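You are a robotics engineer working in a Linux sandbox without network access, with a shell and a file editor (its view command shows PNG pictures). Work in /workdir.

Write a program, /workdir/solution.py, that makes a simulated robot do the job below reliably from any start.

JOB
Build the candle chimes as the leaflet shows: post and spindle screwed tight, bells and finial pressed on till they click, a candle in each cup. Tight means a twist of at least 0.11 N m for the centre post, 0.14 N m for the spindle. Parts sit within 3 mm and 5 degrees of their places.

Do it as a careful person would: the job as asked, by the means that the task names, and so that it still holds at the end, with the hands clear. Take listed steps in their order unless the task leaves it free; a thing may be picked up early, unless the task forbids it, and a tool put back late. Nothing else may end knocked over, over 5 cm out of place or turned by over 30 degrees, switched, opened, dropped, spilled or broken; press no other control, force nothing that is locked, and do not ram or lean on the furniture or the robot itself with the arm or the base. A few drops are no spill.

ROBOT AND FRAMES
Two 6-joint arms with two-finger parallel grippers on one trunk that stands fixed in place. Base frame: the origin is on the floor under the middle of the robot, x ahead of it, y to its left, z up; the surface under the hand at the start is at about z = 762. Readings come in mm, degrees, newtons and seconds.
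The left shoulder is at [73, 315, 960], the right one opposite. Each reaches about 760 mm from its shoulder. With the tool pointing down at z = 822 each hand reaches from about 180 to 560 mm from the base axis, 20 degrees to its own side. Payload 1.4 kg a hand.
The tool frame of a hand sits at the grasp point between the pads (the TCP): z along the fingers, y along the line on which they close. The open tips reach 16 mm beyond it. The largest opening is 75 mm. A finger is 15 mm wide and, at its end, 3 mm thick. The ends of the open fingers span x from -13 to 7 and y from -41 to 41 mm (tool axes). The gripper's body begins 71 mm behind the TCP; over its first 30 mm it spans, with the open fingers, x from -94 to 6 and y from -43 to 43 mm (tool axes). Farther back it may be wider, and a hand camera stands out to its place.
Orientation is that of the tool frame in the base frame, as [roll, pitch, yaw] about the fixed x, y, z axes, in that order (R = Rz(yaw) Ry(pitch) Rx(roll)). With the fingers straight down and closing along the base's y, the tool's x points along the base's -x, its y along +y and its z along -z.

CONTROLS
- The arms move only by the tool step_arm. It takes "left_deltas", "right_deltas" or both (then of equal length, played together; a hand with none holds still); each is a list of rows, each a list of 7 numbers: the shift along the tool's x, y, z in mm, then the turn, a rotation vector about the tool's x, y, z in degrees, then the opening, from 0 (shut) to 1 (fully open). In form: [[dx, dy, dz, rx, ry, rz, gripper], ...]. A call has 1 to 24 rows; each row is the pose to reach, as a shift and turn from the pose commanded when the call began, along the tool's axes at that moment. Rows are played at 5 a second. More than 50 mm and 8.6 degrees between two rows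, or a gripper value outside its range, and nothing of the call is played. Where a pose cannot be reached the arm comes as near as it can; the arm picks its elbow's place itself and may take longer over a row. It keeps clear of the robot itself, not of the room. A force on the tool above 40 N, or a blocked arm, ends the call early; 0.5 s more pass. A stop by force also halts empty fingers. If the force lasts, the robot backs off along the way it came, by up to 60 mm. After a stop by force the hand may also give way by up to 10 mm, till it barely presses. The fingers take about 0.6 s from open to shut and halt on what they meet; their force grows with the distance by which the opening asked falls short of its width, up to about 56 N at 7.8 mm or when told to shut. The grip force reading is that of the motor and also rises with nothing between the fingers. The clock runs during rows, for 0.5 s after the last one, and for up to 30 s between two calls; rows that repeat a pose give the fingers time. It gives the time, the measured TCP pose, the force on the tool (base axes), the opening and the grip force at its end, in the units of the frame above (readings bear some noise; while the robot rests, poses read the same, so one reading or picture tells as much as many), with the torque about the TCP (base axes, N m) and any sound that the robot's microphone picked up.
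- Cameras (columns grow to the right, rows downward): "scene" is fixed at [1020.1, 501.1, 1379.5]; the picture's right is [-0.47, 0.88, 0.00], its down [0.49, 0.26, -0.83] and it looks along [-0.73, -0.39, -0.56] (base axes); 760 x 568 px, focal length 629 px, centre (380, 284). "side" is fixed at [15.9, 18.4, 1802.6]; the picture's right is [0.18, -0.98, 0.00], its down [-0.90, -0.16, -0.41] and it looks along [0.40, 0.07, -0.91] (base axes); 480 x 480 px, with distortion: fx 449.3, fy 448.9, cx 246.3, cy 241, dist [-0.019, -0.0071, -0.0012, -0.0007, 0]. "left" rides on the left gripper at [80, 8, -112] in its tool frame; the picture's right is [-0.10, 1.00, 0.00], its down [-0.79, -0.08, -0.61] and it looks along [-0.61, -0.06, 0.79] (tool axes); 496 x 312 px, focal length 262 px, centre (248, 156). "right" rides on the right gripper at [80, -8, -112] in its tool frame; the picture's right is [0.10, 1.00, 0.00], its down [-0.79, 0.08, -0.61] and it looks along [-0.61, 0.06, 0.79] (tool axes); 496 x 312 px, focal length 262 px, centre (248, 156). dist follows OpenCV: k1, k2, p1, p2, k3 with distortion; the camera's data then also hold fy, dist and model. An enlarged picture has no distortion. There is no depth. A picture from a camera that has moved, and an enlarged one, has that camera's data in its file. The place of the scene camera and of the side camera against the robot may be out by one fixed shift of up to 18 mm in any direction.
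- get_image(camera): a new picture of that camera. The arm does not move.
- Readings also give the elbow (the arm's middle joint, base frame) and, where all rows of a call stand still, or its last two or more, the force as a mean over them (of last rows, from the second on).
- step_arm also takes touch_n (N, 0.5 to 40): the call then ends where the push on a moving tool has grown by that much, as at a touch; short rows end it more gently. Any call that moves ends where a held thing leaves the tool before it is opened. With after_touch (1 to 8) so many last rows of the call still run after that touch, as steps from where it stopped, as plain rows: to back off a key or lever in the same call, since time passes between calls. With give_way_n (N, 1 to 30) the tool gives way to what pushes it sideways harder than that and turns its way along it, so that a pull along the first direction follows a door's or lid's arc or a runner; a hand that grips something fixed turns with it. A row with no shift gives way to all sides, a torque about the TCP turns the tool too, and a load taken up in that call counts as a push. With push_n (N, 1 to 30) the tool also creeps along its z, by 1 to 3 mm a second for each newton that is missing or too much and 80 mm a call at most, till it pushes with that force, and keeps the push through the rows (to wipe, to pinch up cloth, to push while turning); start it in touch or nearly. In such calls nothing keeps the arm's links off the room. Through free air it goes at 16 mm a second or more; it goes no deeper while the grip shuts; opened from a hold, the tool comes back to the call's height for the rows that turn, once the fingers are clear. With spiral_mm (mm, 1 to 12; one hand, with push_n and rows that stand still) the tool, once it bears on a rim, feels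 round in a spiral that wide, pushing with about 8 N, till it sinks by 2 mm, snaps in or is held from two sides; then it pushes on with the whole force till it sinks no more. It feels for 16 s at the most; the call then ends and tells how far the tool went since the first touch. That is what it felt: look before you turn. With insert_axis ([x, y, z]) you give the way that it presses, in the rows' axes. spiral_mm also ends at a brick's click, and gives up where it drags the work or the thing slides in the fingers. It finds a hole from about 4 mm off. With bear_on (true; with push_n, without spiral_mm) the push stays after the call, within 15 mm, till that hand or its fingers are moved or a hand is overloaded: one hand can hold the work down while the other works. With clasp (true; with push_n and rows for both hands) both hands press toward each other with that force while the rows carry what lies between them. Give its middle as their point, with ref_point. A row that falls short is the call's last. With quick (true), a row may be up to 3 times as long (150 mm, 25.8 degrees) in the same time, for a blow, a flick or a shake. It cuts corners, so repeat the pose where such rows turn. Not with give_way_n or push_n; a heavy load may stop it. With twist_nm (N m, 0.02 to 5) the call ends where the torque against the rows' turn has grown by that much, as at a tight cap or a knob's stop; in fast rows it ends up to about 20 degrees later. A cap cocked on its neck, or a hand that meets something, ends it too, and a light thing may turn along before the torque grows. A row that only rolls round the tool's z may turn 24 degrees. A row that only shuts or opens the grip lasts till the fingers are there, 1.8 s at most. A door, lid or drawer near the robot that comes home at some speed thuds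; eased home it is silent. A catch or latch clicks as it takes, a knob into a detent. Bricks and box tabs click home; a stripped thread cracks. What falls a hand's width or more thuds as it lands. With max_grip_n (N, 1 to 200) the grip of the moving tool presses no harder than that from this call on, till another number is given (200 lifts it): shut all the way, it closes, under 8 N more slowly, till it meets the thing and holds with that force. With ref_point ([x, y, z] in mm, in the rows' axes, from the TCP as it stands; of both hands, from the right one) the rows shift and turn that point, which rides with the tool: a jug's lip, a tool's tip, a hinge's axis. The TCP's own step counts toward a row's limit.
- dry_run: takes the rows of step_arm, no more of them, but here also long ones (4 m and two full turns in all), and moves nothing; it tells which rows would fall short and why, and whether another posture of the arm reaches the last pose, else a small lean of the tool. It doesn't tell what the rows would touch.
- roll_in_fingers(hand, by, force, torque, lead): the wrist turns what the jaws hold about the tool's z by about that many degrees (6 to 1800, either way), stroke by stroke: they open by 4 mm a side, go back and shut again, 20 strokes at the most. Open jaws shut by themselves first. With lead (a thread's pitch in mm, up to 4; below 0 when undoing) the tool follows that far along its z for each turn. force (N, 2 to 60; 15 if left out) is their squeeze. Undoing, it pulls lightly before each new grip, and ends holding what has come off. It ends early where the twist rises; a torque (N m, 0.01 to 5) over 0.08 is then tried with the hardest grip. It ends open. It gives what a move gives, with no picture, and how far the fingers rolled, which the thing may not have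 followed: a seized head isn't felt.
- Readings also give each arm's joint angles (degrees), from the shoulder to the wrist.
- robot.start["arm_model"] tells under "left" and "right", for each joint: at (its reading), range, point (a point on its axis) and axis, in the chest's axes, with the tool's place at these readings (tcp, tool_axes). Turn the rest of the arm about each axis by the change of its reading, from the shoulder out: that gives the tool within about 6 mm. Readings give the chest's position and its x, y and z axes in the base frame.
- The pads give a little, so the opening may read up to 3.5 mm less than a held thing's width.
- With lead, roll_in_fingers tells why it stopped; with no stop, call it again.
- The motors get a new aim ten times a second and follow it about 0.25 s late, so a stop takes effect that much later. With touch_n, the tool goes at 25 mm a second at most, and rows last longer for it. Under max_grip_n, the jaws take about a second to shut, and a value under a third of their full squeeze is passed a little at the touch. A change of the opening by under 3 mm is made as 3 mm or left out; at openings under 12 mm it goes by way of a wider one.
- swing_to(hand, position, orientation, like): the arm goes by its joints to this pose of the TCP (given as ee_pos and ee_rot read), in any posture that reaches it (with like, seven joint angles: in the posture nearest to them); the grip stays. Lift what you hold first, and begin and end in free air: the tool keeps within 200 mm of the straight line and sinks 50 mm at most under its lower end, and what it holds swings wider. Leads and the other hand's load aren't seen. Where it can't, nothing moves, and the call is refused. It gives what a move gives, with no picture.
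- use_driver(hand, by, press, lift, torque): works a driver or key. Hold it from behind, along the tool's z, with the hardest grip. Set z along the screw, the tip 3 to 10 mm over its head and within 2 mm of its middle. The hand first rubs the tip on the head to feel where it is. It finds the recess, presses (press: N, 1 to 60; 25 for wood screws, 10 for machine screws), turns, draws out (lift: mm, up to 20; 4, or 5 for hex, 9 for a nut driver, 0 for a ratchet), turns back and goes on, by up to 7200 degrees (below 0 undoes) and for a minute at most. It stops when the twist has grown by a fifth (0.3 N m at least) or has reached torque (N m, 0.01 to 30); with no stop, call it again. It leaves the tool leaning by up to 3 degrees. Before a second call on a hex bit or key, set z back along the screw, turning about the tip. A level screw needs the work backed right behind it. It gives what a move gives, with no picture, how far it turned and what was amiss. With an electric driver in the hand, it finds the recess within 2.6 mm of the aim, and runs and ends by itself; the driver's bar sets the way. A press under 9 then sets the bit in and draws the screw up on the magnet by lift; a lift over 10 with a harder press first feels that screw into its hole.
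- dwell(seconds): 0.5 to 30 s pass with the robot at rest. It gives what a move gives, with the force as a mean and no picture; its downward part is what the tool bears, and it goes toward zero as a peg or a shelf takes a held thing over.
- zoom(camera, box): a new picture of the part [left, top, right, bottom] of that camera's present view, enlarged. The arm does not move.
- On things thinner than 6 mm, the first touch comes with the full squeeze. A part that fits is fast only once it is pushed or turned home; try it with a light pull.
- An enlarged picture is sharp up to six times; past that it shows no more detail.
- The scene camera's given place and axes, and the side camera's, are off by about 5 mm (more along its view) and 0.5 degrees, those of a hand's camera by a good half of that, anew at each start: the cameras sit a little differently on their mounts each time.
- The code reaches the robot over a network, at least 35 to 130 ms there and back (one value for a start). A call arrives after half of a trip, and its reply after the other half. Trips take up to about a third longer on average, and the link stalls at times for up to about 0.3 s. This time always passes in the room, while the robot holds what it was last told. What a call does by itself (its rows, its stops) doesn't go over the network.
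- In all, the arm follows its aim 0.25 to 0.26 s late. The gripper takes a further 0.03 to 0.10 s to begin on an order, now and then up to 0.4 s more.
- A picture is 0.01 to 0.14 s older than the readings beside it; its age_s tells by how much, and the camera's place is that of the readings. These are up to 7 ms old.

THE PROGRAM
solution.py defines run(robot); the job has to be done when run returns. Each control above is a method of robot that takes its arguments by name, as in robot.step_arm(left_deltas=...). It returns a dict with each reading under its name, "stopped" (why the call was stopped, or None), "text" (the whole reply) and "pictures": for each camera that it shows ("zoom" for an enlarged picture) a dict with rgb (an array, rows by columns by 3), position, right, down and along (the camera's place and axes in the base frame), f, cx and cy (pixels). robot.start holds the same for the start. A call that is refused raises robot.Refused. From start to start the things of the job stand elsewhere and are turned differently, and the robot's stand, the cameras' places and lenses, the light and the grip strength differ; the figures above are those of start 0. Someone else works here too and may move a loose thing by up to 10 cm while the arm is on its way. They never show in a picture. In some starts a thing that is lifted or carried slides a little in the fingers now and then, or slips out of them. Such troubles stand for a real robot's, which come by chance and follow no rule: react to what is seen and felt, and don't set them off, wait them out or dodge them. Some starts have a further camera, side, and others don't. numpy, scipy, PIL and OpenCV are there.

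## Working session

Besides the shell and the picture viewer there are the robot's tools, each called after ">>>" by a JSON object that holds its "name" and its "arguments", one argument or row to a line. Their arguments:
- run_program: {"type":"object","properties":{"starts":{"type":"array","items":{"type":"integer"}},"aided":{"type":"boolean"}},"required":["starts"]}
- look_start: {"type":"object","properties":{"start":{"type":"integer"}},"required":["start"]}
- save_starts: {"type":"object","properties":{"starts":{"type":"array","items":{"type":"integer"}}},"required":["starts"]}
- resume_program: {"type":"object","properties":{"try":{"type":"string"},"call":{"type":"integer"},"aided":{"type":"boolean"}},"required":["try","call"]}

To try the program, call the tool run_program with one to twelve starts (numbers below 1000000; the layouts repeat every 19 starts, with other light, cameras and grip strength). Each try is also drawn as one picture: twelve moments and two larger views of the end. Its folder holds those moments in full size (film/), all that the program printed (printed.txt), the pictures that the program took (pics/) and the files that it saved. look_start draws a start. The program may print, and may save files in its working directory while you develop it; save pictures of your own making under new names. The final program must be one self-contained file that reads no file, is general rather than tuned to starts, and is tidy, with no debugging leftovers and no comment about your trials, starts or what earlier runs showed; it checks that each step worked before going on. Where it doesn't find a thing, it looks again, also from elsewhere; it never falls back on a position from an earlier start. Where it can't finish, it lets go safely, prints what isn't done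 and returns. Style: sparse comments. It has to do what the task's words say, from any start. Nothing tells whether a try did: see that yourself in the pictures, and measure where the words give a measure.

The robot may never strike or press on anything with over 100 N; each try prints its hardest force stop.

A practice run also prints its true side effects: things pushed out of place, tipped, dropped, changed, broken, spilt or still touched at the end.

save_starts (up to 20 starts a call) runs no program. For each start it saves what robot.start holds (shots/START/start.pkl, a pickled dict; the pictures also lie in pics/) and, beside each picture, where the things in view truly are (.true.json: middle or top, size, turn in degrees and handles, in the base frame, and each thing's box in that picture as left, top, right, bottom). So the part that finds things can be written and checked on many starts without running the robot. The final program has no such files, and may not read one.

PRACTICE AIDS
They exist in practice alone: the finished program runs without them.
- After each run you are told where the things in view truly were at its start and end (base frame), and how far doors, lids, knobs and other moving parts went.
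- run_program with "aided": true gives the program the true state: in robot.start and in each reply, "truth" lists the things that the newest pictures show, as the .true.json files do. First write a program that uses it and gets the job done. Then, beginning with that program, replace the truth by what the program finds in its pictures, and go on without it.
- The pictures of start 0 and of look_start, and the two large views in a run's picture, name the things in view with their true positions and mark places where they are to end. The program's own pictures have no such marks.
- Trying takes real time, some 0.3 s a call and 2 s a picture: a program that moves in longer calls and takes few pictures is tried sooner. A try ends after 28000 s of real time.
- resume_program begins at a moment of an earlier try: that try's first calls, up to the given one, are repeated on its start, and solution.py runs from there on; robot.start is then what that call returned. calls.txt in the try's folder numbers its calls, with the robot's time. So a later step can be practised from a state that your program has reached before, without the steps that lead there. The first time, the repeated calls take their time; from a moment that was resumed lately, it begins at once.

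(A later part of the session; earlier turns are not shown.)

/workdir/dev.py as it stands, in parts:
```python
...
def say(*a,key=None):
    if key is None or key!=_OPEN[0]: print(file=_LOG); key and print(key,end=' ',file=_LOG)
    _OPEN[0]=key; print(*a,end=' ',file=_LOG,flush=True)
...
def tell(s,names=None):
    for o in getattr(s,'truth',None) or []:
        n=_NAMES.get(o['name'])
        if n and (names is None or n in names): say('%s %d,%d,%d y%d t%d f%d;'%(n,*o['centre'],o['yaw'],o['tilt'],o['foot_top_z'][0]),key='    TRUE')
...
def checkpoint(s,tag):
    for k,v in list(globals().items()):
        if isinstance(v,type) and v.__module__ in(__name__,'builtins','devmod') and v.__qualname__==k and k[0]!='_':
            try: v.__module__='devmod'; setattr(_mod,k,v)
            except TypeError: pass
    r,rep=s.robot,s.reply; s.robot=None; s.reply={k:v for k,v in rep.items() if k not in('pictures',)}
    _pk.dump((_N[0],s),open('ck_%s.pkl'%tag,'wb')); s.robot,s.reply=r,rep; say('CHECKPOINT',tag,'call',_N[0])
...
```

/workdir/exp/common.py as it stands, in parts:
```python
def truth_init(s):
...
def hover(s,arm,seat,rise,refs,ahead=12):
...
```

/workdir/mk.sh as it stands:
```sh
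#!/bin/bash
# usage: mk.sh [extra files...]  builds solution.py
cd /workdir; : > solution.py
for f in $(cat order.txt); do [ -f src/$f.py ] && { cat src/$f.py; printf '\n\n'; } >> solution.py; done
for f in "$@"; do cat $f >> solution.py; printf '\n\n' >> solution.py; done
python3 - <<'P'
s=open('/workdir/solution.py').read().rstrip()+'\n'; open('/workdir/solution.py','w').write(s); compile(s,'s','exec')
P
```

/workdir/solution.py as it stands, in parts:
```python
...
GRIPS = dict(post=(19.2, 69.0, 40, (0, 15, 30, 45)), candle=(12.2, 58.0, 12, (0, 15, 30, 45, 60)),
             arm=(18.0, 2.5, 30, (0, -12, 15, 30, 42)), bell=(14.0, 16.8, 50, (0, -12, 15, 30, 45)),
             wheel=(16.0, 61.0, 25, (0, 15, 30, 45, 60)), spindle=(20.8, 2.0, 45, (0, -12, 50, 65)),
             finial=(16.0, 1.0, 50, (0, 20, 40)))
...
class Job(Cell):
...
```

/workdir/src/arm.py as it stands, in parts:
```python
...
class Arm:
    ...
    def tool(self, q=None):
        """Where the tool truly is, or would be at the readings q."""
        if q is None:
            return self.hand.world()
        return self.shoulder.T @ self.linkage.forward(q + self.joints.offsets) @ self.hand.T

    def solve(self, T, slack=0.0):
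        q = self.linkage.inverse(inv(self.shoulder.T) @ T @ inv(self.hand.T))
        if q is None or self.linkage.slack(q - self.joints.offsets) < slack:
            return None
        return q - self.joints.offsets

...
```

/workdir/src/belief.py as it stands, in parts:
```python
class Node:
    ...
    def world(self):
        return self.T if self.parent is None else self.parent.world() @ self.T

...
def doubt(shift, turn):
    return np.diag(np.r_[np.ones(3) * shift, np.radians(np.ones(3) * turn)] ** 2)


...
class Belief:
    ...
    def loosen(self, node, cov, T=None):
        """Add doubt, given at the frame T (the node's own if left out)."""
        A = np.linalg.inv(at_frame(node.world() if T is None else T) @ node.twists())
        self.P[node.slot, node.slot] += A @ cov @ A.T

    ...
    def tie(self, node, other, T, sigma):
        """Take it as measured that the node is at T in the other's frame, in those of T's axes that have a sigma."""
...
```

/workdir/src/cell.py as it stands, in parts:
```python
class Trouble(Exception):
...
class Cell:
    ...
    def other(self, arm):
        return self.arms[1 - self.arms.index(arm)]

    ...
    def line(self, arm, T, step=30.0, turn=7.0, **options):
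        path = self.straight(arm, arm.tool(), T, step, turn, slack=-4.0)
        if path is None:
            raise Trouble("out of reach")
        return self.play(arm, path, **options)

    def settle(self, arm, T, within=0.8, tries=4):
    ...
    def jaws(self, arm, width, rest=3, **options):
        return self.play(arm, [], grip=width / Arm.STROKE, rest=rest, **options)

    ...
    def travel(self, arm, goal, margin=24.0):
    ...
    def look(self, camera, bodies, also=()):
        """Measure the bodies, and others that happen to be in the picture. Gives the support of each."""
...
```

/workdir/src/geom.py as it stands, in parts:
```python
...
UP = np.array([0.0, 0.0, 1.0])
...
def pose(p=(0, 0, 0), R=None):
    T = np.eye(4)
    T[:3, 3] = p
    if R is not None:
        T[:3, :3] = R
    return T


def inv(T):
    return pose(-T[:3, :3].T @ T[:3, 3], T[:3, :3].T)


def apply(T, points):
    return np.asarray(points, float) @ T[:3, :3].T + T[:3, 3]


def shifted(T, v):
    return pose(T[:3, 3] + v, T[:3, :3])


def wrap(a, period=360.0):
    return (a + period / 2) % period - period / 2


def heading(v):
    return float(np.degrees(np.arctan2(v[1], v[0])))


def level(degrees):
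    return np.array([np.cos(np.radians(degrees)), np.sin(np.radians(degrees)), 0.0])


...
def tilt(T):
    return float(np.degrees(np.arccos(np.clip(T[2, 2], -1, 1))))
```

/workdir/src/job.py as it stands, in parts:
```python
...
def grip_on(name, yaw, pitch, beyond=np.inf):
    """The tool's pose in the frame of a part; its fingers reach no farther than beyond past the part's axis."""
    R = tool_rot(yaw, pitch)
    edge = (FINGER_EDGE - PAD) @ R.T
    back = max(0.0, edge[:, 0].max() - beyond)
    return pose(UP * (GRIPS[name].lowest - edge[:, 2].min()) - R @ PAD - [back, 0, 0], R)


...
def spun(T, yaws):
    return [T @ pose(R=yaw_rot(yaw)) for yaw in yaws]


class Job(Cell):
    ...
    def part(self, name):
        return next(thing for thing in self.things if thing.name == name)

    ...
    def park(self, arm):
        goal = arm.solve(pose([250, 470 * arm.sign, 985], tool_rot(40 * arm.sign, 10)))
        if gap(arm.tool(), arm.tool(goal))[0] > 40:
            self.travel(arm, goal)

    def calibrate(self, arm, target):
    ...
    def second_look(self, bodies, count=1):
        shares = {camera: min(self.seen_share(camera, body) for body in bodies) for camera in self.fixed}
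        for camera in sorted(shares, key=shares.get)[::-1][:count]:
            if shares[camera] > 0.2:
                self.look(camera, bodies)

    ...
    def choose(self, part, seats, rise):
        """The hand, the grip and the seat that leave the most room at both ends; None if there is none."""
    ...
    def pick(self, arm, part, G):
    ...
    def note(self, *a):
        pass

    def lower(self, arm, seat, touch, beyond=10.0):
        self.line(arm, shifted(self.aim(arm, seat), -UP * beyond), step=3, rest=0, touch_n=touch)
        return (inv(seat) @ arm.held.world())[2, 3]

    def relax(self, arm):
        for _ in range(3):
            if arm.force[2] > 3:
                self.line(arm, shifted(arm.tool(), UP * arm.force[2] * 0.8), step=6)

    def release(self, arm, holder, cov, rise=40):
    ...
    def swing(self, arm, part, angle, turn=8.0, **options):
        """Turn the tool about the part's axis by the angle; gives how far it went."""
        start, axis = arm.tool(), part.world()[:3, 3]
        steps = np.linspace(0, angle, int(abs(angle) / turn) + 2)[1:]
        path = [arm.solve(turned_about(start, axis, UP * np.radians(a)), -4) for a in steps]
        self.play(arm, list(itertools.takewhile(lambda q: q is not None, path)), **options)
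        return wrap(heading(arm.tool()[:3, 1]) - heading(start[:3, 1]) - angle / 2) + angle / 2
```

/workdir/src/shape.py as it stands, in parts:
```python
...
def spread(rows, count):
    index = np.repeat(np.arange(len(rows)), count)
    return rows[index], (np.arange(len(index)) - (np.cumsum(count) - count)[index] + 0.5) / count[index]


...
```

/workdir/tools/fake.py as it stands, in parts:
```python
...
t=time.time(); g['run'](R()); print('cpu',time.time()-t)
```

```bash
cd /workdir && cat exp/x1.py tools/L.py tools/fake.py tools/mont.py /tmp/t2.py; ls runs; ls start0/pics; ls shots/0 shots/0/pics
```

```text
def truth_init(s):
    seen=set(); s.truth=s.robot.start['truth']
    for o in s.truth:
        n=_NAMES.get(o['name'])
        if n is None or (n,*o['centre']) in seen: continue
        seen.add((n,*o['centre']))
        if n in('spindle','finial'):
            yaw=o['yaw']
            R=yaw_rot(yaw)@rot([0,np.radians(95 if n=='finial' else 90),0]); T=pose(np.array([*o['centre'][:2],TABLE+(10.4 if n=='spindle' else 9.2)])-R[:,2]*(40 if n=='spindle' else 20.5),R)
            t=s.add(n,T,doubt([3,3,.5],[3,3,10]))
            if n=='spindle':
                best=[]
                for yaw in range(0,360,15):
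                    R=yaw_rot(yaw)@rot([0,np.pi/2,0]); t.T=pose(np.array([*o['centre'][:2],TABLE+10.4])-R[:,2]*40,R); T=t.T
                    sv=s.belief.save(); sc=0
                    for c in s.fixed:
                        tr=_reg(s.belief,s.frames[c],t,s.bodies()); sc+=tr.support() if tr else 0; s.belief.restore(sv)
                    best.append((sc,yaw,T))
                t.T=max(best,key=lambda b:b[0])[2]
        else: s.add(n,pose([*o['centre'][:2],o['foot_top_z'][0]],yaw_rot(o['yaw'])),doubt([2,2,.15],[.15,.15,2]))
        if n=='base':
            for c in s.fixed: s.match(s.frames[c],s.things[-1])
def spins(T,step=20): return [T@pose(R=yaw_rot(a)) for a in range(0,360,step)]
def hover(s,arm,seat,rise,refs,ahead=12):
    part=arm.held
    s.travel(arm,arm.solve(shifted(seat()@inv(part.T),UP*(rise+ahead))))
    for k in range(3):
        s.look(arm.name,[part,*refs]); s.second_look([part,*refs])
        T=shifted(s.aim(arm,seat()),UP*rise); off=inv(seat())@part.world()
        say('HOVER off',off[:3,3],'tilt %.1f'%tilt(off),'sd',np.sqrt(np.diag(s.belief.spread(part,refs[0],pose(part.world()[:3,3]))))[:3]); tell(s,[part.name,refs[0].name])
        if k and np.hypot(*off[:2,3])<1 and tilt(off)<1: break
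        s.settle(arm,T,.6)
def run(robot):
    GRIPS['post']=(19.2,69.,40,(0,)); s=Job(robot); truth_init(s); base=s.part('base'); post=s.part('post')
    for c in s.fixed: s.look(c,[base],s.things)
    for arm in s.arms[::-1]:
        s.calibrate(arm,base); say('offsets',np.degrees(arm.joints.offsets))
    checkpoint(s,'cal')
    arm,G,seat=s.choose(post,lambda G:spins(base.world()@pose([0,0,21.6]),30),30,range(0,360,45))
    say('chosen',arm.name,np.degrees(arm.solve(post.world()@G)),np.degrees(arm.solve(seat@G)),tilt(G))
    local=inv(base.world())@seat
    s.pick(arm,post,G); tell(s,['post'])
    hover(s,arm,lambda:base.world()@local,17,[base])
    checkpoint(s,'hover')
    down=[float(x) for x in -arm.tool()[2,:3]]
    r=s.play(arm,[],rest=2,push_n=8,spiral_mm=4,insert_axis=down); say([l for l in r['text'].split('\n') if not l.startswith(('left','right','chest','time'))])
    s.look(arm.name,[post,base]); say('OFF',(inv(base.world())@post.world())[:3,3]); tell(s,['post','base'])
    checkpoint(s,'on')
    for k in range(3):
        r=s.call('roll_in_fingers',hand=arm.name,by=720,force=20,torque=.2,lead=1); say([l for l in r['text'].split('\n') if not l.startswith(('left','right','chest','time'))])
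        if k==0: s.belief.hand_over(post,base); arm.held=None
        s.belief.loosen(base,doubt([5,5,0],[0,0,15])); s.belief.loosen(post,doubt([2,2,3],[2,2,0]))
        s.look(arm.name,[post,base]); say('OFF',(inv(base.world())@post.world())[:3,3]); tell(s,['post','base'])
import pickle, json, sys, glob, os, time
ORDER=open('/workdir/order.txt').read().split()
for f in ORDER:
    if os.path.exists(f'/workdir/src/{f}.py'): exec(compile(open(f'/workdir/src/{f}.py').read(),f'/workdir/src/{f}.py','exec'))
np.set_printoptions(suppress=True,linewidth=200,precision=2)
sys.path.insert(0,'/workdir/tools')
from mont import mont
def start(s): return pickle.load(open(f'/workdir/shots/{s}/start.pkl','rb'))
def truth(s):
    t={}
    for f in glob.glob(f'/workdir/shots/{s}/pics/*.true.json'):
        for o in json.load(open(f))['things']: t[(o['name'],tuple(o['centre']))]=o
    return list(t.values())
def draw(view,traces,s=1):
    im=cv2.resize(view.rgb[...,::-1],None,fx=s,fy=s,interpolation=cv2.INTER_CUBIC).copy()
    for t in traces:
        if t is None or t.view is not view: continue
        uv=view.pixels(apply(t.body.world(),t.local))[0]; a=t.agreement() if hasattr(t,'found') else np.zeros(len(uv))
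        for p,k,o in zip(uv,a,t.outer):
            c=((0,255,0) if o else (255,255,0)) if k>.4 else ((0,0,255) if o else (255,0,255))
            cv2.circle(im,tuple(np.round(((p+.5)*s-.5)*8).astype(int)),7,c,-1,cv2.LINE_AA,3)
    return im
# a kinematic stand-in, to catch errors in the code before a run
import sys, os, pickle, json, glob, time
import numpy as np
from scipy.spatial.transform import Rotation as Ro
s=int(sys.argv[1]); st=pickle.load(open(f'/workdir/shots/{s}/start.pkl','rb'))
st['truth']=[o for f in glob.glob(f'/workdir/shots/{s}/pics/*.true.json') for o in json.load(open(f))['things']]
class R:
    class Refused(Exception): pass
    start=st
    def __init__(s): s.r={k:v for k,v in st.items() if k not in('pictures','arm_model')}
    def step_arm(s,**k):
        s.r=dict(s.r)
        for h in('left','right'):
            if h+'_deltas' in k:
                rows=np.array(k[h+'_deltas']); assert len(rows)<=24
                d=np.vstack([np.zeros(7),rows]); assert np.linalg.norm(np.diff(d[:,:3],axis=0),axis=1).max()<50
                q=Ro.from_rotvec(d[:,3:6],degrees=True); assert np.degrees((q[:-1].inv()*q[1:]).magnitude()).max()<8.6
                M=Ro.from_euler('xyz',s.r[h+'_ee_rot'],degrees=True)
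                s.r[h+'_ee_pos']=list(np.array(s.r[h+'_ee_pos'])+M.apply(rows[-1,:3])); s.r[h+'_ee_rot']=list((M*q[-1]).as_euler('xyz',degrees=True)); s.r[h+'_opening']=max(15,75*rows[-1,6]); s.r['time_s']+=.5+.2*len(rows)
        return s.r
    def roll_in_fingers(s,**k): return s.r
    def dwell(s,**k): return s.r
    def get_image(s,camera): return {'pictures':{camera:dict(st['pictures'][camera],rgb=st['pictures'][camera]['rgb']*0)}}
    def zoom(s,camera,box): return {'pictures':{'zoom':dict(st['pictures'][camera],rgb=st['pictures'][camera]['rgb']*0)}}
os.makedirs('/tmp/fake',exist_ok=True); os.chdir('/tmp/fake')
g={'__name__':'solution'}; exec(compile(open('/workdir/solution.py').read(),'/workdir/solution.py','exec'),g)
t=time.time(); g['run'](R()); print('cpu',time.time()-t)
import sys, cv2, numpy as np
def mont(files,out,cols=2,w=760):
    ims=[]
    for f in files:
        im=cv2.imread(f) if isinstance(f,str) else f
        im=cv2.resize(im,(w,int(im.shape[0]*w/im.shape[1])),interpolation=cv2.INTER_AREA if w<im.shape[1] else cv2.INTER_CUBIC)
        if isinstance(f,str): cv2.putText(im,f.split('/')[-1][:-4],(3,12),0,0.4,(0,160,0),1)
        ims.append(im)
    h=max(i.shape[0] for i in ims)
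    ims=[np.pad(i,((0,h-i.shape[0]),(0,0),(0,0))) for i in ims]
    while len(ims)%cols: ims.append(np.zeros_like(ims[0]))
    cv2.imwrite(out,np.vstack([np.hstack(ims[i:i+cols]) for i in range(0,len(ims),cols)]))
if __name__=='__main__':
    mont(sys.argv[4:],sys.argv[1],int(sys.argv[2]),int(sys.argv[3]))
exec(open('/workdir/tools/L.py').read())
os.chdir('/tmp/fake'); _NAMES={'chime base':'base','centre post':'post','bell arm':'arm','vane wheel':'wheel','spindle':'spindle','flame finial':'finial','bell':'bell','chime candle':'candle','candle rack':'rack','leaflet':'leaflet'}
_reg=register
exec(open('/workdir/exp/common.py').read())
class R: pass
for k in map(int,sys.argv[1:]):
    r=R(); r.start=start(k); r.start['truth']=truth(k); s=Job(r); truth_init(s); B=s.part('base').world(); out=[]; t0=time.time()
    def go(p,T,rise,yaws=range(0,360,20)):
        c=s.choose(p,spun(T,yaws),rise)
        out.append('%s:%s'%(p.name[:3],'NONE' if c is None else '%s%d/%d'%(c[1].name[0],round(180-tilt(c[2])),c[0])))
        p.T=T if c is None else c[3]
    def arcs(p): out.append('['+' '.join('%s%d:%d'%(a.name[0],pt,8*(len(s.arc(a,p,pt))-1)) for a in s.arms for pt in ((0,15,30) if p.name=='post' else (0,45,60)))+']')
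    go(s.part('post'),B@pose([0,0,22]),35); arcs(s.part('post'))
    for i,c in enumerate([t for t in s.things if t.name=='candle']): go(c,B@pose(level(45+90*i)*55.4+UP*9.3),40)
    go(s.part('arm'),B@pose([0,0,137.2]),40,(0,90,180,270)); A=s.part('arm').T
    go(s.part('spindle'),B@pose([0,0,149]),30); arcs(s.part('spindle'))
    for i,c in zip((1,-1),[t for t in s.things if t.name=='bell']): go(c,A@pose([58.2*i,0,5]),40)
    go(s.part('wheel'),B@pose([0,0,160]),80)
    go(s.part('finial'),B@pose([0,0,238]),30)
    print(k,' '.join(out),'%.0fs'%(time.time()-t0),flush=True)
002_start0
003_start10
003_start12
003_start17
003_start4
004_start0
004_start10
004_start13
004_start16
004_start2
004_start4
005_start10
006_start11
006_start2
007_start11
007_start2
008_start11
009_start11
000_left.json
000_left.png
000_right.json
000_right.png
000_scene.json
000_scene.png
000_side.json
000_side.png
shots/0:
pics
start.pkl

shots/0/pics:
000_left.json
000_left.png
000_left.true.json
000_right.json
000_right.png
000_right.true.json
000_scene.json
000_scene.png
000_scene.true.json
000_side.json
000_side.png
000_side.true.json
```

View /workdir/start0/pics/000_scene.png

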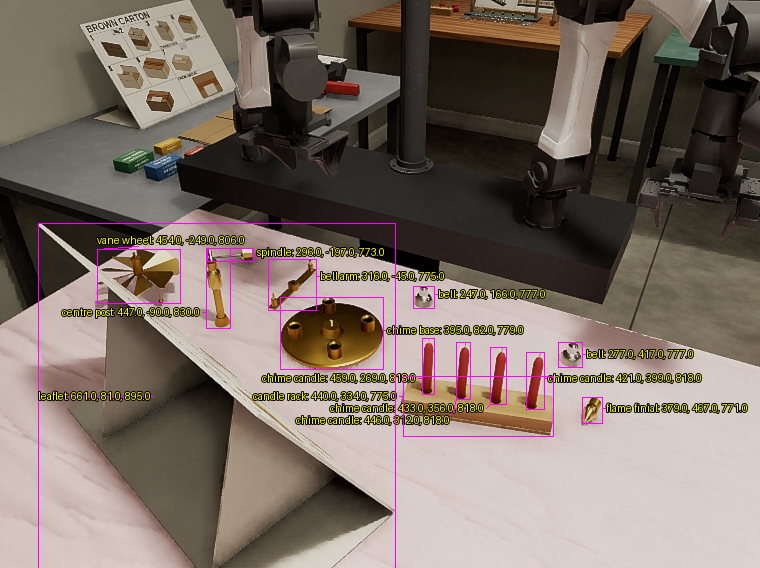

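```bash
cd /workdir && grep -v '@' runs/009_start11/log.txt | cut -c1-150 | tail -60; grep -v '@' runs/008_start11/log.txt | cut -c1-160 | head -40; cat runs/008_start11/calls.txt | tail -5
```

```text
    TRUE base 303,69,779 y87 t0 f762; post 303,69,853 y69 t0 f784; 
  #47 t250 L3 0.0mm 0.0d g0 max_gr=200 > 301.3 68.0 870.3 F0,1,0 M0.10 op19.8 sq57   
  #48 t251 L4 0.0mm 0.0d g0 push_n=12 > 301.4 67.7 869.5 F1,-0,11 M0.10 op19.8 sq57   
  #49 t253 L6 0.1mm 3.0d g0 > 301.0 67.7 869.6 F-0,-1,8 M0.21 op19.8 sq56   
  > yaw -139.7 
    TRUE base 303,69,779 y87 t0 f762; post 303,69,853 y67 t0 f784; 
  #51 t255 L6 0.1mm 3.0d g0 > 301.0 67.6 869.4 F-3,2,8 M0.21 op19.8 sq56   
  > yaw -142.7 
    TRUE base 303,69,779 y87 t0 f762; post 303,69,853 y64 t0 f784; 
  #53 t256 L5 0.1mm 3.0d g0 > 300.7 67.4 869.4 F-2,1,7 M0.45 op19.8 sq55   
  > yaw -144.3 
    TRUE base 303,69,779 y87 t0 f762; post 303,69,853 y62 t0 f784; 
  #55 t258 L6 0.1mm 3.0d g0 > 300.7 67.9 869.3 F-2,1,7 M0.59 op19.8 sq56   
  > yaw -146.1 
    TRUE base 304,69,779 y86 t0 f762; post 304,69,853 y61 t0 f784; 
  #57 t260 L5 0.1mm 3.0d g0 > 300.6 67.9 869.3 F-2,2,6 M0.67 op19.8 sq56   
  > yaw -148.4 
    TRUE base 303,69,779 y84 t0 f762; post 303,69,853 y59 t0 f784; 
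  #59 t262 L6 0.1mm 3.0d g0 > 299.9 68.2 869.2 F-0,0,6 M0.58 op20.0 sq57   
  > yaw -151.4 
    TRUE base 303,69,779 y81 t0 f762; post 303,69,853 y56 t0 f784; 
  #61 t263 L5 0.1mm 3.0d g0 > 299.5 68.5 869.1 F-2,1,7 M0.62 op20.0 sq57   
  > yaw -154.4 
    TRUE base 302,69,779 y78 t0 f762; post 302,69,853 y53 t0 f784; 
  #63 t265 L5 0.1mm 3.0d g0 > 299.4 68.4 869.2 F-2,2,6 M0.63 op20.0 sq56   
  > yaw -157.4 
    TRUE base 302,69,779 y76 t0 f762; post 302,69,853 y51 t0 f784; 
  #65 t267 L6 0.1mm 3.0d g0 > 298.7 68.9 869.2 F-1,2,6 M0.63 op20.0 sq57   
  > yaw -160.5 
    TRUE base 301,70,779 y73 t0 f762; post 301,70,853 y48 t0 f784; 
  #67 t269 L6 0.1mm 3.0d g0 > 298.4 69.1 869.1 F-1,2,8 M0.65 op20.0 sq57   
  > yaw -163.3 
    TRUE base 301,70,779 y71 t0 f762; post 301,70,853 y46 t0 f784; 
  #69 t270 L5 0.1mm 3.0d g0 > 297.9 69.2 869.1 F-1,2,7 M0.60 op20.0 sq57   
  > yaw -166.4 
    TRUE base 300,70,779 y68 t0 f762; post 300,70,853 y43 t0 f784; 
  #71 t272 L6 0.2mm 3.0d g0 > 298.0 69.2 869.1 F-0,1,7 M0.72 op20.2 sq58   
  > yaw -168.9 
    TRUE base 300,69,779 y67 t0 f762; post 300,69,853 y42 t0 f784; 
  #73 t274 L5 0.2mm 3.0d g0 > 298.0 69.6 869.0 F-1,0,6 M0.53 op20.4 sq58   
  > yaw -172.3 
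    TRUE base 300,70,779 y66 t0 f762; post 300,70,853 y41 t0 f784; 
  #75 t275 L5 0.2mm 3.0d g0 > 298.1 69.5 868.9 F-1,2,7 M0.56 op20.6 sq58   
  > yaw -175.8 
    TRUE base 300,70,779 y65 t0 f762; post 300,70,853 y40 t0 f784; 
  #77 t277 L5 0.2mm 3.0d g0 > 298.5 69.7 868.9 F-0,1,7 M0.54 op20.6 sq58   
  > yaw -178.9 
    TRUE base 300,70,779 y65 t0 f762; post 300,70,853 y40 t0 f784; 
  #79 t279 L5 0.2mm 3.0d g0 > 299.0 69.6 868.8 F-1,1,7 M0.49 op20.8 sq58   
  > yaw 177.8 
    TRUE base 300,70,779 y65 t0 f762; post 300,70,853 y40 t0 f784; 

    TRUE base [303.0, 69.0, 779.0] yaw 87.0 tilt 0 [762.0, 796.0]  
    TRUE post [303.0, 69.0, 857.0] yaw 63.0 tilt 0 [788.0, 925.0]  
a 15.902116782374264 
  #48 t90 L14 3.5mm 100.9d g0 twist_=0.15 > 302.5 69.6 871.1 F-0,-0,11 M0.05 op21.0 sq37   
a -83.76777619396852 
  #49 t92 L3 0.0mm 0.0d g42 > 299.7 70.5 861.5 F1,-2,5 M0.01 op42.0 sq0   
z 25.5 
    TRUE base [303.0, 69.0, 779.0] yaw 87.0 tilt 0 [762.0, 796.0]  
    TRUE post [303.0, 69.0, 856.0] yaw -36.0 tilt 0 [788.0, 925.0]  
  #51 t97 L21 13.4mm 161.7d g42 > 296.1 67.4 863.7 F5,-4,-1 M-0.08 op42.0 sq0   
  #52 t98 L2 0.4mm 7.7d g42 > 295.8 68.2 863.3 F1,-1,-1 M-0.03 op42.0 sq0   
  #54 t99 L2 11.8mm 1.6d g42 touch_=9 > 300.0 67.4 871.3 F4,-4,-0 M-0.06 op42.0 sq0   
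  #55 t100 L2 1.8mm 0.3d g42 > 300.5 68.1 872.4 F-0,0,-0 M0.03 op42.0 sq0   
  #56 t103 L4 0.0mm 0.0d g0 max_gr=20 > 300.5 68.6 873.5 F-0,0,-0 M0.02 op20.8 sq16   
  #57 t109 L21 3.3mm 162.3d g0 twist_=0.15 > 302.5 70.4 873.1 F-0,1,1 M0.03 op20.6 sq16   
  #58 t110 L2 0.2mm 7.7d g0 twist_=0.15 > 302.7 70.1 873.3 F1,-1,0 M0.01 op20.6 sq16   
a -84.18550010589335 
  #59 t111 L3 0.0mm 0.0d g42 > 302.8 71.0 872.9 F0,-1,1 M0.02 op41.6 sq0   
z 25.5 
    TRUE base [303.0, 69.0, 779.0] yaw 87.0 tilt 0 [762.0, 796.0]  
    TRUE post [303.0, 69.0, 856.0] yaw 158.0 tilt 0 [787.0, 924.0]  
  #61 t116 L21 3.4mm 161.8d g42 > 301.6 67.7 872.0 F2,-3,0 M-0.06 op41.6 sq0   
  #62 t117 L2 0.3mm 7.7d g42 > 301.5 67.4 872.6 F1,-1,-0 M-0.03 op41.6 sq0   
  #64 t118 L2 2.7mm 0.7d g42 > 300.9 67.9 872.2 F1,-1,0 M0.00 op41.6 sq0   
  #65 t119 L2 1.1mm 0.2d g42 > 300.9 68.9 872.5 F1,-2,-0 M0.01 op41.6 sq0   
  #66 t122 L4 0.0mm 0.0d g0 max_gr=20 > 301.6 70.0 873.3 F-1,-0,-0 M0.00 op20.4 sq17   
  #67 t128 L21 4.2mm 162.5d g0 twist_=0.15 > 301.6 68.9 873.2 F3,-3,2 M0.09 op20.0 sq16   
  #68 t129 L2 0.2mm 7.7d g0 twist_=0.15 > 301.7 69.2 872.9 F1,-1,2 M0.01 op20.0 sq16   
a -84.53454461851635 
  #69 t130 L3 0.0mm 0.0d g42 > 301.8 69.7 872.4 F1,-1,1 M0.03 op42.0 sq0   
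z 25.2 
    TRUE base [303.0, 69.0, 779.0] yaw 87.0 tilt 0 [762.0, 796.0]  
    TRUE post [303.0, 69.0, 855.0] yaw -14.0 tilt 0 [787.0, 924.0]  
  #71 t136 L21 3.4mm 162.0d g42 > 300.7 68.6 870.7 F-3,2,-2 M-0.05 op42.0 sq0   
  #72 t137 L2 0.3mm 7.7d g42 > 300.7 67.9 870.6 F0,-0,0 M0.00 op42.0 sq0   
  #74 t138 L2 2.4mm 0.7d g42 > 300.5 68.8 872.8 F0,-2,0 M0.00 op42.0 sq0   
  #75 t141 L4 0.0mm 0.0d g0 max_gr=20 > 301.6 70.0 872.8 F-0,0,-0 M-0.02 op20.8 sq17   
  #76 t147 L21 4.0mm 162.8d g0 twist_=0.15 > 301.1 68.4 872.4 F1,-3,1 M0.08 op20.8 sq17   
  #77 t148 L2 0.2mm 7.7d g0 twist_=0.15 > 302.1 69.3 872.7 F2,-5,1 M0.08 op20.8 sq16   
144 267.2 s step_arm
145 267.2 s zoom
146 268.4 s step_arm
147 269.4 s step_arm
148 272.3 s step_arm
```

```bash
cd /workdir && cat runs/007_start2/log.txt | cut -c1-170 | sed -n 1,80p
```

```text
   @0 scene: base 82/17.1 
   @0 side: base 73/14.8 
   @1 scene: base 90/3.8 post 77/0.2 
   @2 side: base 80/1.9 post 83/1.1 
  #3 t5 L8 247.4mm 41.2d g75 > 250.4 468.9 985.2 F2,1,2 M0.03 op75.0 sq0   
  #4 t8 R9 58.1mm 57.6d g75 > 247.8 -40.2 924.3 F0,1,-0 M-0.02 op75.0 sq0   
   @5 right: fing 73/2.5 fing 89/5.5 base 80/12.5 cand 85!4/6.4 post 81/1.0 spin 79/6.6 bell 68/3.2 
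  #6 t11 R10 78.2mm 63.2d g75 > 269.6 32.9 955.9 F1,0,1 M0.04 op75.0 sq0   
   @7 right: fing 96/0.1 base 89/3.6 post 75/0.4 
  #8 t16 R20 67.4mm 109.4d g75 > 315.8 -17.7 949.4 F-1,-1,-1 M-0.02 op75.0 sq0   
   @9 right: fing 92/0.1 fing 97/0.0 base 84/1.9 
offsets [ 1.9  0.2 -0.1 -1.5  2.7 -2.6] 
  #10 t22 R21 444.5mm 146.8d g75 > 250.4 -468.5 982.3 F1,-1,0 M-0.03 op75.0 sq0   
  #11 t25 L13 386.8mm 88.8d g75 > 242.4 88.0 923.0 F2,-1,1 M0.04 op75.0 sq0   
   @12 left: fing 92/2.5 fing 92/0.9 base 88/6.0 arm 84/2.0 whee 60/1.5 post 85/0.4 spin 78/0.4 
  #13 t28 L9 81.3mm 57.0d g75 > 313.6 63.3 949.3 F-1,1,-0 M0.00 op75.0 sq0   
   @14 left: fing 94/0.2 fing 91/0.1 base 92/2.1 post 93/0.1 
  #15 t33 L20 64.4mm 109.6d g75 > 273.5 15.1 948.1 F-1,1,-0 M-0.01 op75.0 sq0   
   @16 left: fing 95/0.1 fing 93/0.0 base 91/1.7 post 85/0.2 
offsets [ 0.1 -0.2  0.8 -0.6 -0.8 -0.9] 
CHECKPOINT cal call 16 
chosen right [34.4 31.1 96.  54.5 87.1  8.7] [50.  44.2 68.9 68.5 87.1  4.6] 180.0 
  #17 t37 L14 459.1mm 33.4d g75 > 250.8 469.7 985.4 F2,0,0 M0.00 op75.0 sq0   
  #18 t39 R1 0.0mm 0.0d g45 max_gr=40 > 250.0 -468.9 982.7 F1,-0,0 M0.02 op47.0 sq0   
  #19 t44 R14 386.2mm 70.8d g45 > 332.4 -92.8 892.4 F-1,-0,-1 M-0.03 op47.0 sq0   
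   @20 right: fing 82/0.1 fing 93/0.1 post 75/2.7 base 78/0.7 whee 80/0.4 
   @21 side: post 81/0.5 
  #22 t46 R3 24.1mm 0.6d g45 touch_=9 > 336.4 -90.3 870.5 F0,1,1 M-0.01 op47.0 sq0   
  #23 t47 R2 3.4mm 0.6d g45 > 334.1 -91.8 867.1 F0,1,1 M-0.04 op47.0 sq0   
   @24 right: fing 77/0.1 fing 85/0.1 post 73/1.7 base 78/0.6 whee 77/0.3 spin 79/0.5 
  #25 t49 R4 18.4mm 0.3d g45 > 334.1 -93.2 850.8 F0,-1,0 M0.00 op47.0 sq0   
   @26 right: fing 67/0.1 fing 73/0.1 post 79/0.3 
  #27 t50 R2 4.5mm 0.1d g45 touch_=9 > 334.5 -91.2 846.9 F0,-0,1 M0.00 op47.0 sq0   
  #28 t51 R2 0.8mm 0.2d g45 > 333.8 -92.0 846.4 F1,-0,0 M0.02 op47.0 sq0   
  #29 t54 R5 0.0mm 0.0d g0 max_gr=40 > 333.4 -92.0 845.2 F-0,0,1 M-0.02 op21.0 sq36   
  #30 t55 R6 40.1mm 0.0d g0 > 332.8 -91.8 877.6 F-1,1,-1 M-0.01 op21.0 sq36   
   @31 right: fing 64/0.0 fing 49/0.0 post 73/0.4 
    TRUE post [336.0, -89.0, 862.0] yaw -105.0 tilt 0 [794.0, 931.0]  
  #32 t58 R7 116.8mm 15.5d g0 > 309.5 25.1 900.0 F-3,-4,-3 M0.03 op21.0 sq36   
   @33 right: fing 65/0.0 fing 57/0.0 base 86/2.9 post 67/0.3 
   @34 side: base 82/0.1 post 74/0.7 
HOVER off [-3.3  4.4 32.6] tilt 0.9 sd [0.2 0.4 0.4] 
    TRUE base [311.0, 26.0, 779.0] yaw -85.0 tilt 0 [762.0, 796.0]  
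    TRUE post [315.0, 29.0, 885.0] yaw -89.0 tilt 1 [816.0, 954.0]  
  #35 t60 R3 16.0mm 0.9d g0 touch_=9 > 308.5 21.4 885.4 F-2,-2,-1 M0.03 op21.0 sq37   
  #36 t61 R2 1.7mm 0.7d g0 > 308.1 23.2 883.8 F1,0,-1 M0.03 op21.0 sq37   
  #37 t62 R2 0.9mm 0.2d g0 > 308.2 23.0 883.8 F1,1,-1 M0.00 op21.0 sq37   
  #38 t63 R2 0.8mm 0.3d g0 > 307.9 22.5 883.4 F2,2,-0 M-0.03 op21.0 sq36   
   @39 right: fing 66/0.0 fing 57/0.0 base 88/0.9 post 68/0.1 
   @40 side: base 82/0.1 post 70/0.4 
HOVER off [ 0.8 -1.3 15.2] tilt 0.2 sd [0.2 0.3 0.3] 
    TRUE base [311.0, 26.0, 779.0] yaw -85.0 tilt 0 [762.0, 796.0]  
    TRUE post [310.0, 25.0, 868.0] yaw -89.0 tilt 0 [799.0, 936.0]  
  #41 t64 R2 2.2mm 0.2d g0 > 308.0 23.4 884.8 F5,6,-1 M-0.03 op21.0 sq37   
   @42 right: fing 67/0.0 fing 54/0.0 base 86/0.4 post 68/0.1 
   @43 side: base 84/0.0 post 70/0.3 
HOVER off [-0.5 -0.4 16.5] tilt 0.1 sd [0.2 0.3 0.3] 
    TRUE base [311.0, 26.0, 779.0] yaw -85.0 tilt 0 [762.0, 796.0]  
    TRUE post [311.0, 26.0, 869.0] yaw -89.0 tilt 0 [801.0, 938.0]  
CHECKPOINT hover call 43 
  #44 t83 R3 0.0mm 0.0d g0 push_n=8 spiral=4 > 306.8 24.7 869.0 F2,-2,9 M0.03 op21.0 sq37  {'the right tool went since the first touch': [-0.1, 0.3, -0.9]} 
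['the right tool went since the first touch: [-0.1, 0.3, -0.9]'] 
   @45 right: fing 67/0.0 fing 50/0.0 base 79/2.0 post 47/0.1 
OFF [-1.4  2.1 23.4] 
    TRUE base [311.0, 26.0, 779.0] yaw -85.0 tilt 0 [762.0, 796.0]  
    TRUE post [311.0, 26.0, 857.0] yaw -88.0 tilt 0 [788.0, 925.0]  
CHECKPOINT on call 45 
  #46 t141 hand=right by=720 force=20 torque=0.2 lead=1 > 308.9 31.2 862.0 F-4,-4,-1 M0.08 op37.0 sq16 the grip shut on nothing {'fingers rolled': 95.0, 'strokes': 3} 
['fingers rolled: 95.0', 'strokes: 3', 'stopped: the grip shut on nothing'] 
   @47 right: fing 55/0.0 fing 29/0.0 base 65/1.8 post 25/1.8 
OFF [-13.9  14.3  16.1] 
    TRUE base [311.0, 29.0, 783.0] yaw -87.0 tilt 4 [760.0, 807.0]  
    TRUE post [314.0, 32.0, 861.0] yaw 177.0 tilt 4 [791.0, 930.0]  
  #48 t142 hand=right by=720 force=20 torque=0.2 lead=1 > 309.0 30.6 860.7 F0,-0,-1 M-0.03 op23.5 sq7 the grip shut on nothing {'fingers rolled': 0.0, 'strokes': 0} 
['fingers rolled: 0.0', 'strokes: 0', 'stopped: the grip shut on nothing'] 
   @49 right: fing 68/0.0 fing 34/0.0 base 73/2.9 post 28/2.6 
OFF [-13.6  13.9  16.4] 
    TRUE base [310.0, 29.0, 779.0] yaw -87.0 tilt 0 [762.0, 796.0]  
    TRUE post [310.0, 29.0, 856.0] yaw 176.0 tilt 0 [788.0, 925.0]  
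```

```bash
cd /workdir && cat > exp/x3.py <<'E'
SPEC=dict(post=('base',26.,7.2),candle=('base',9.3,18.2),arm=('post',115.2,21.8),spindle=('post',131.,6.),bell=('arm',5.,21.4),wheel=('spindle',11.,69.),finial=('wheel',78.2,10.8))
def _note(s,tag,part,holder,off):
    say(tag,'off',off[:3,3],'tilt %.1f'%tilt(off),'sd',np.sqrt(np.diag(s.belief.spread(part,holder,pose(part.world()[:3,3]))))[:3]); tell(s,[part.name,holder.name] if part.name not in('candle',) else [])
Job.note=_note
def shot(s,*bodies):
    s.second_look(list(bodies))
def fetch(s,part,holder,locals_,rise):
    c=s.choose(part,[holder.world()@L for L in locals_],rise+8)
    if c is None: raise Trouble('no grip')
    _,arm,G,seat=c; local=inv(holder.world())@seat
    say('CHOSEN',part.name,arm.name,'pitch %.0f'%(180-tilt(G)),np.degrees(arm.solve(part.world()@G)),np.degrees(arm.solve(seat@G)))
    s.pick(arm,part,G); tell(s,[part.name] if part.name!='candle' else [])
    return arm,local
def put(s,part,holder,xy,yaws):
    _,z,depth=SPEC[part.name]
    arm,local=fetch(s,part,holder,spun(pose([*xy,z]),yaws),depth+7)
    rise=depth+7
    if part.name=='wheel': rise=26
    s.hover(arm,holder,local,rise,depth+20)
    checkpoint(s,'hover%d'%s.things.index(part))
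    left=s.lower(arm,holder.world()@local,7,6); say('LEFT %.1f'%left)
    s.look(arm.name,[part,holder]); s.second_look([part,holder]); s.note('lowered',part,holder,inv(holder.world()@local)@part.world())
    return arm,local
def done(s,arm,part,holder,local):
    s.release(arm,holder,doubt([1,1,2],[2,2,3]))
    s.look(arm.name,[part,holder]); s.second_look([part,holder]); s.note('DONE',part,holder,inv(holder.world()@local)@part.world())
def stroke(s,arm,part,angle):
    went=s.swing(arm,part,-angle,twist_nm=.18,rest=0)
    return went
def screw(s,arm,part,holder,local):
    base=s.part('base'); grip=GRIPS[part.name]
    pitch=180-tilt(arm.held.T)
    arc=s.arc(arm,part,pitch)
    went=s.swing(arm,part,-40,twist_nm=.2); say('went',went)
    s.release(arm,holder,doubt([.5,.5,1],[1,1,3]))
    s.belief.tie(part,holder,local,[.2,.2,1,.5,.5,np.inf])
    s.look(arm.name,[part,holder]); s.note('caught',part,holder,inv(holder.world()@local)@part.world())
    opts=[(len(s.arc(a,part,p))-abs(p)/12,a,p) for a in s.arms for p in grip.leans]; say('ARCS',[(a.name[0],p,round(8*v)) for v,a,p in opts])
    _,arm,pitch=max(opts,key=lambda o:o[0]); arc=s.arc(arm,part,pitch)
    s.park(s.other(arm)); s.jaws(arm,grip.width+20,rest=0)
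    at=lambda yaw:pose(part.world()[:3,3])@grip_on(part.name,yaw,pitch)
    mid=arc[len(arc)//2]
    s.travel(arm,arm.solve(shifted(at(mid),UP*45))); s.look(arm.name,[part,holder]); s.line(arm,shifted(at(mid),UP*3),step=10,touch_n=10); s.look(arm.name,[part,holder])
    checkpoint(s,'screw'+part.name)
    total=0
    for k in range(16):
        now=heading(arm.tool()[:3,1])-90
        back=wrap(arc[-1]-now-90)+90
        s.swing(arm,part,back,rest=0)
        s.look(arm.name,[part,base]); s.note('back',part,holder,inv(holder.world()@local)@part.world())
        s.settle(arm,at(arc[-1]),1.0,3)
        s.jaws(arm,0,rest=2,max_grip_n=25)
        went=s.swing(arm,part,max(-170,arc[0]-arc[-1]),twist_nm=.18); total+=went; say('went %.0f total %.0f'%(went,total))
        s.belief.loosen(part,doubt([0,0,.5],[0,0,20])); s.belief.loosen(base,doubt([1,1,0],[0,0,2]))
        if s.reply['stopped']:
            s.jaws(arm,0,rest=2,max_grip_n=200); s.line(arm,shifted(arm.tool(),-UP*10),step=4)
            for j in range(10):
                s.swing(arm,part,-3,turn=1.5,rest=2)
                if arm.torque[2]>.45: break
            tell(s,['base']); tight=arm.torque[2]>.45
            s.swing(arm,part,3,turn=1.5,rest=2)
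            s.relax(arm)
            if tight: s.jaws(arm,grip.width+20); break
        s.jaws(arm,grip.width+20,rest=2)
    s.line(arm,shifted(arm.tool(),UP*45),step=10)
    s.look(arm.name,[part,base]); s.second_look([part,base]); s.note('SCREWED',part,holder,inv(holder.world()@local)@part.world())
def press(s,arm,part,holder,local):
    for k in range(8):
        s.line(arm,shifted(arm.tool(),-UP*5),step=2.5,rest=2)
        s.second_look([part,holder]); tell(s,[part.name,'base'])
        if 'click' in s.reply['text'] or arm.force[2]>28: say(s.reply['text'][-300:]); break
def step(s,k):
    base,post,bar,spindle,wheel,finial=[s.part(n) for n in('base','post','arm','spindle','wheel','finial')]
    any_=range(0,360,20)
    if k==0:
        for c in s.fixed: s.look(c,[base],s.things)
        for arm in s.arms[::-1]: s.calibrate(arm,base)
    if k==1:
        arm,local=put(s,post,base,(0,0),any_); screw(s,arm,post,base,local)
    if 2<=k<=5:
        c=[t for t in s.things if t.name=='candle'][k-2]
        cups=sorted([level(45+90*i)*55.4 for i in range(4)],key=lambda p:apply(base.world(),p)@[1,-1,0])[::-1]
        arm,local=put(s,c,base,cups[k-2][:2],any_); done(s,arm,c,base,local)
    if k==6:
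        y=heading(base.world()[:3,0])-heading(post.world()[:3,0])
        arm,local=put(s,bar,post,(0,0),[y+90*i for i in range(4)]); done(s,arm,bar,post,local)
    if k==7:
        arm,local=put(s,spindle,post,(0,0),any_); screw(s,arm,spindle,post,local)
    if k in(8,9):
        b=[t for t in s.things if t.name=='bell'][k-8]
        arm,local=put(s,b,bar,(58.2*(2*k-17),0),any_); press(s,arm,b,bar,local); done(s,arm,b,bar,local)
    if k==10:
        arm,local=put(s,wheel,spindle,(0,0),any_); done(s,arm,wheel,spindle,local)
    if k==11:
        arm,local=put(s,finial,wheel,(0,0),any_); press(s,arm,finial,wheel,local); done(s,arm,finial,wheel,local)
def run(robot):
    import traceback
    s=Job(robot); truth_init(s)
    try:
        for k in range(12):
            say('STEP',k); step(s,k); checkpoint(s,'s%d'%k)
    except Exception: say(traceback.format_exc())
E
./mk.sh dev.py exp/common.py exp/x3.py && export OMP_NUM_THREADS=1 OPENBLAS_NUM_THREADS=1 && time python3 tools/fake.py 0 && grep -v -e '@' -e '#' /tmp/fake/log.txt | grep -v -e TRUE -e '^hover' -e '^back' -e '^went'| cut -c1-200 | tail -60
```

```text
cpu 111.95393896102905
CHECKPOINT s3 call 183 
STEP 4 
CHOSEN candle left pitch 0 [-2.2 39.9 82.4 57.7 90.   3.8] [ 46.5  34.1  91.3  54.6  90.  -61.7] 
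CHECKPOINT hover3 call 199 
LEFT -6.0 
lowered off [-0.  0. -6.] tilt 0.0 sd [21.5 10.6  4.4] 
DONE off [-0.  0. -6.] tilt 0.0 sd [21.5 10.7  4.9] 
CHECKPOINT s4 call 204 
STEP 5 
CHOSEN candle left pitch 0 [  8.8  40.   82.2  57.7  90.  -45.2] [ 23.   22.2 109.7  48.1  90.   94.8] 
CHECKPOINT hover4 call 222 
LEFT -6.0 
lowered off [-0. -0. -6.] tilt 0.0 sd [11.2 14.5  4.1] 
DONE off [-0. -0. -6.] tilt 0.0 sd [11.2 14.5  4.6] 
CHECKPOINT s5 call 229 
STEP 6 
CHOSEN arm left pitch 15 [ 53.9  42.7  91.4  37.6 102.5  56. ] [33.4 24.4 87.2 54.8 96.4 24.4] 
CHECKPOINT hover5 call 247 
LEFT -6.0 
lowered off [ 0. -0. -6.] tilt 0.0 sd [7.  6.4 3.9] 
DONE off [ 0. -0. -6.] tilt 0.0 sd [7.  6.5 4.4] 
CHECKPOINT s6 call 254 
STEP 7 
CHOSEN spindle right pitch 78 [ 14.2  24.9 130.6  31.3  79.6  59.2] [ 47.1  20.6 133.2 -50.8  85.   -1. ] 
CHECKPOINT hover8 call 273 
LEFT -6.0 
lowered off [-0. -0. -6.] tilt 0.0 sd [ 8.7  9.1 10.8] 
caught off [ 0.  -0.  -0.1] tilt 0.0 sd [0.2 0.2 1. ] 
ARCS [('l', 0, 0), ('l', -12, 24), ('l', 45, 138), ('l', 60, 128), ('l', 75, 38), ('r', 0, 0), ('r', -12, -8), ('r', 45, 122), ('r', 60, 112), ('r', 75, 54)] 
CHECKPOINT screwspindle call 286 
SCREWED off [ 0.  -0.  -0.1] tilt 0.0 sd [0.2 0.2 2.2] 
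CHECKPOINT s7 call 353 
STEP 8 
CHOSEN bell left pitch 15 [-28.3   6.5 143.8  14.7  89.9  -0.3] [ 36.9  12.8  99.5  54.8  82.3 -30.5] 
CHECKPOINT hover9 call 372 
LEFT -6.0 
lowered off [ 0. -0. -6.] tilt 0.0 sd [ 7.8 13.4  8.3] 
DONE off [  0.   -0.1 -46. ] tilt 0.0 sd [ 8.4 13.7  8.6] 
CHECKPOINT s8 call 395 
STEP 9 
CHOSEN bell left pitch 15 [ 35.4   3.3 147.4  14.7  86.8 -12.2] [30.1 36.8 65.2 63.  90.5  1.8] 
CHECKPOINT hover10 call 413 
LEFT -6.0 
lowered off [-0. -0. -6.] tilt 0.0 sd [ 8.7 12.2 10. ] 
DONE off [ -0.  -0. -46.] tilt 0.0 sd [ 8.9 12.5 10.2] 
CHECKPOINT s9 call 436 
STEP 10 
CHOSEN wheel right pitch 45 [  5.4  14.1 136.6 -14.4  84.5  -5. ] [47.8 22.5 83.7 30.1 87.  -2.2] 
CHECKPOINT hover6 call 455 
LEFT -6.0 
lowered off [-0.  0. -6.] tilt 0.0 sd [7.9 7.1 5.3] 
DONE off [-0.  0. -6.] tilt 0.0 sd [7.9 7.2 5.7] 
CHECKPOINT s10 call 462 
STEP 11 
CHOSEN finial left pitch 90 [-23.8  41.6  96.   46.8  92.6 -30.7] [ 36.8 -13.3 157.4 -54.1  98.5  -0. ] 
CHECKPOINT hover11 call 481 
LEFT -6.0 
lowered off [ 0. -0. -6.] tilt 0.0 sd [13.7 10.9 11.7] 
DONE off [  0.  -0. -46.] tilt 0.0 sd [14.9 11.5 12. ] 
CHECKPOINT s11 call 503 
real	1m52.748s
user	1m49.062s
sys	0m1.568s
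```

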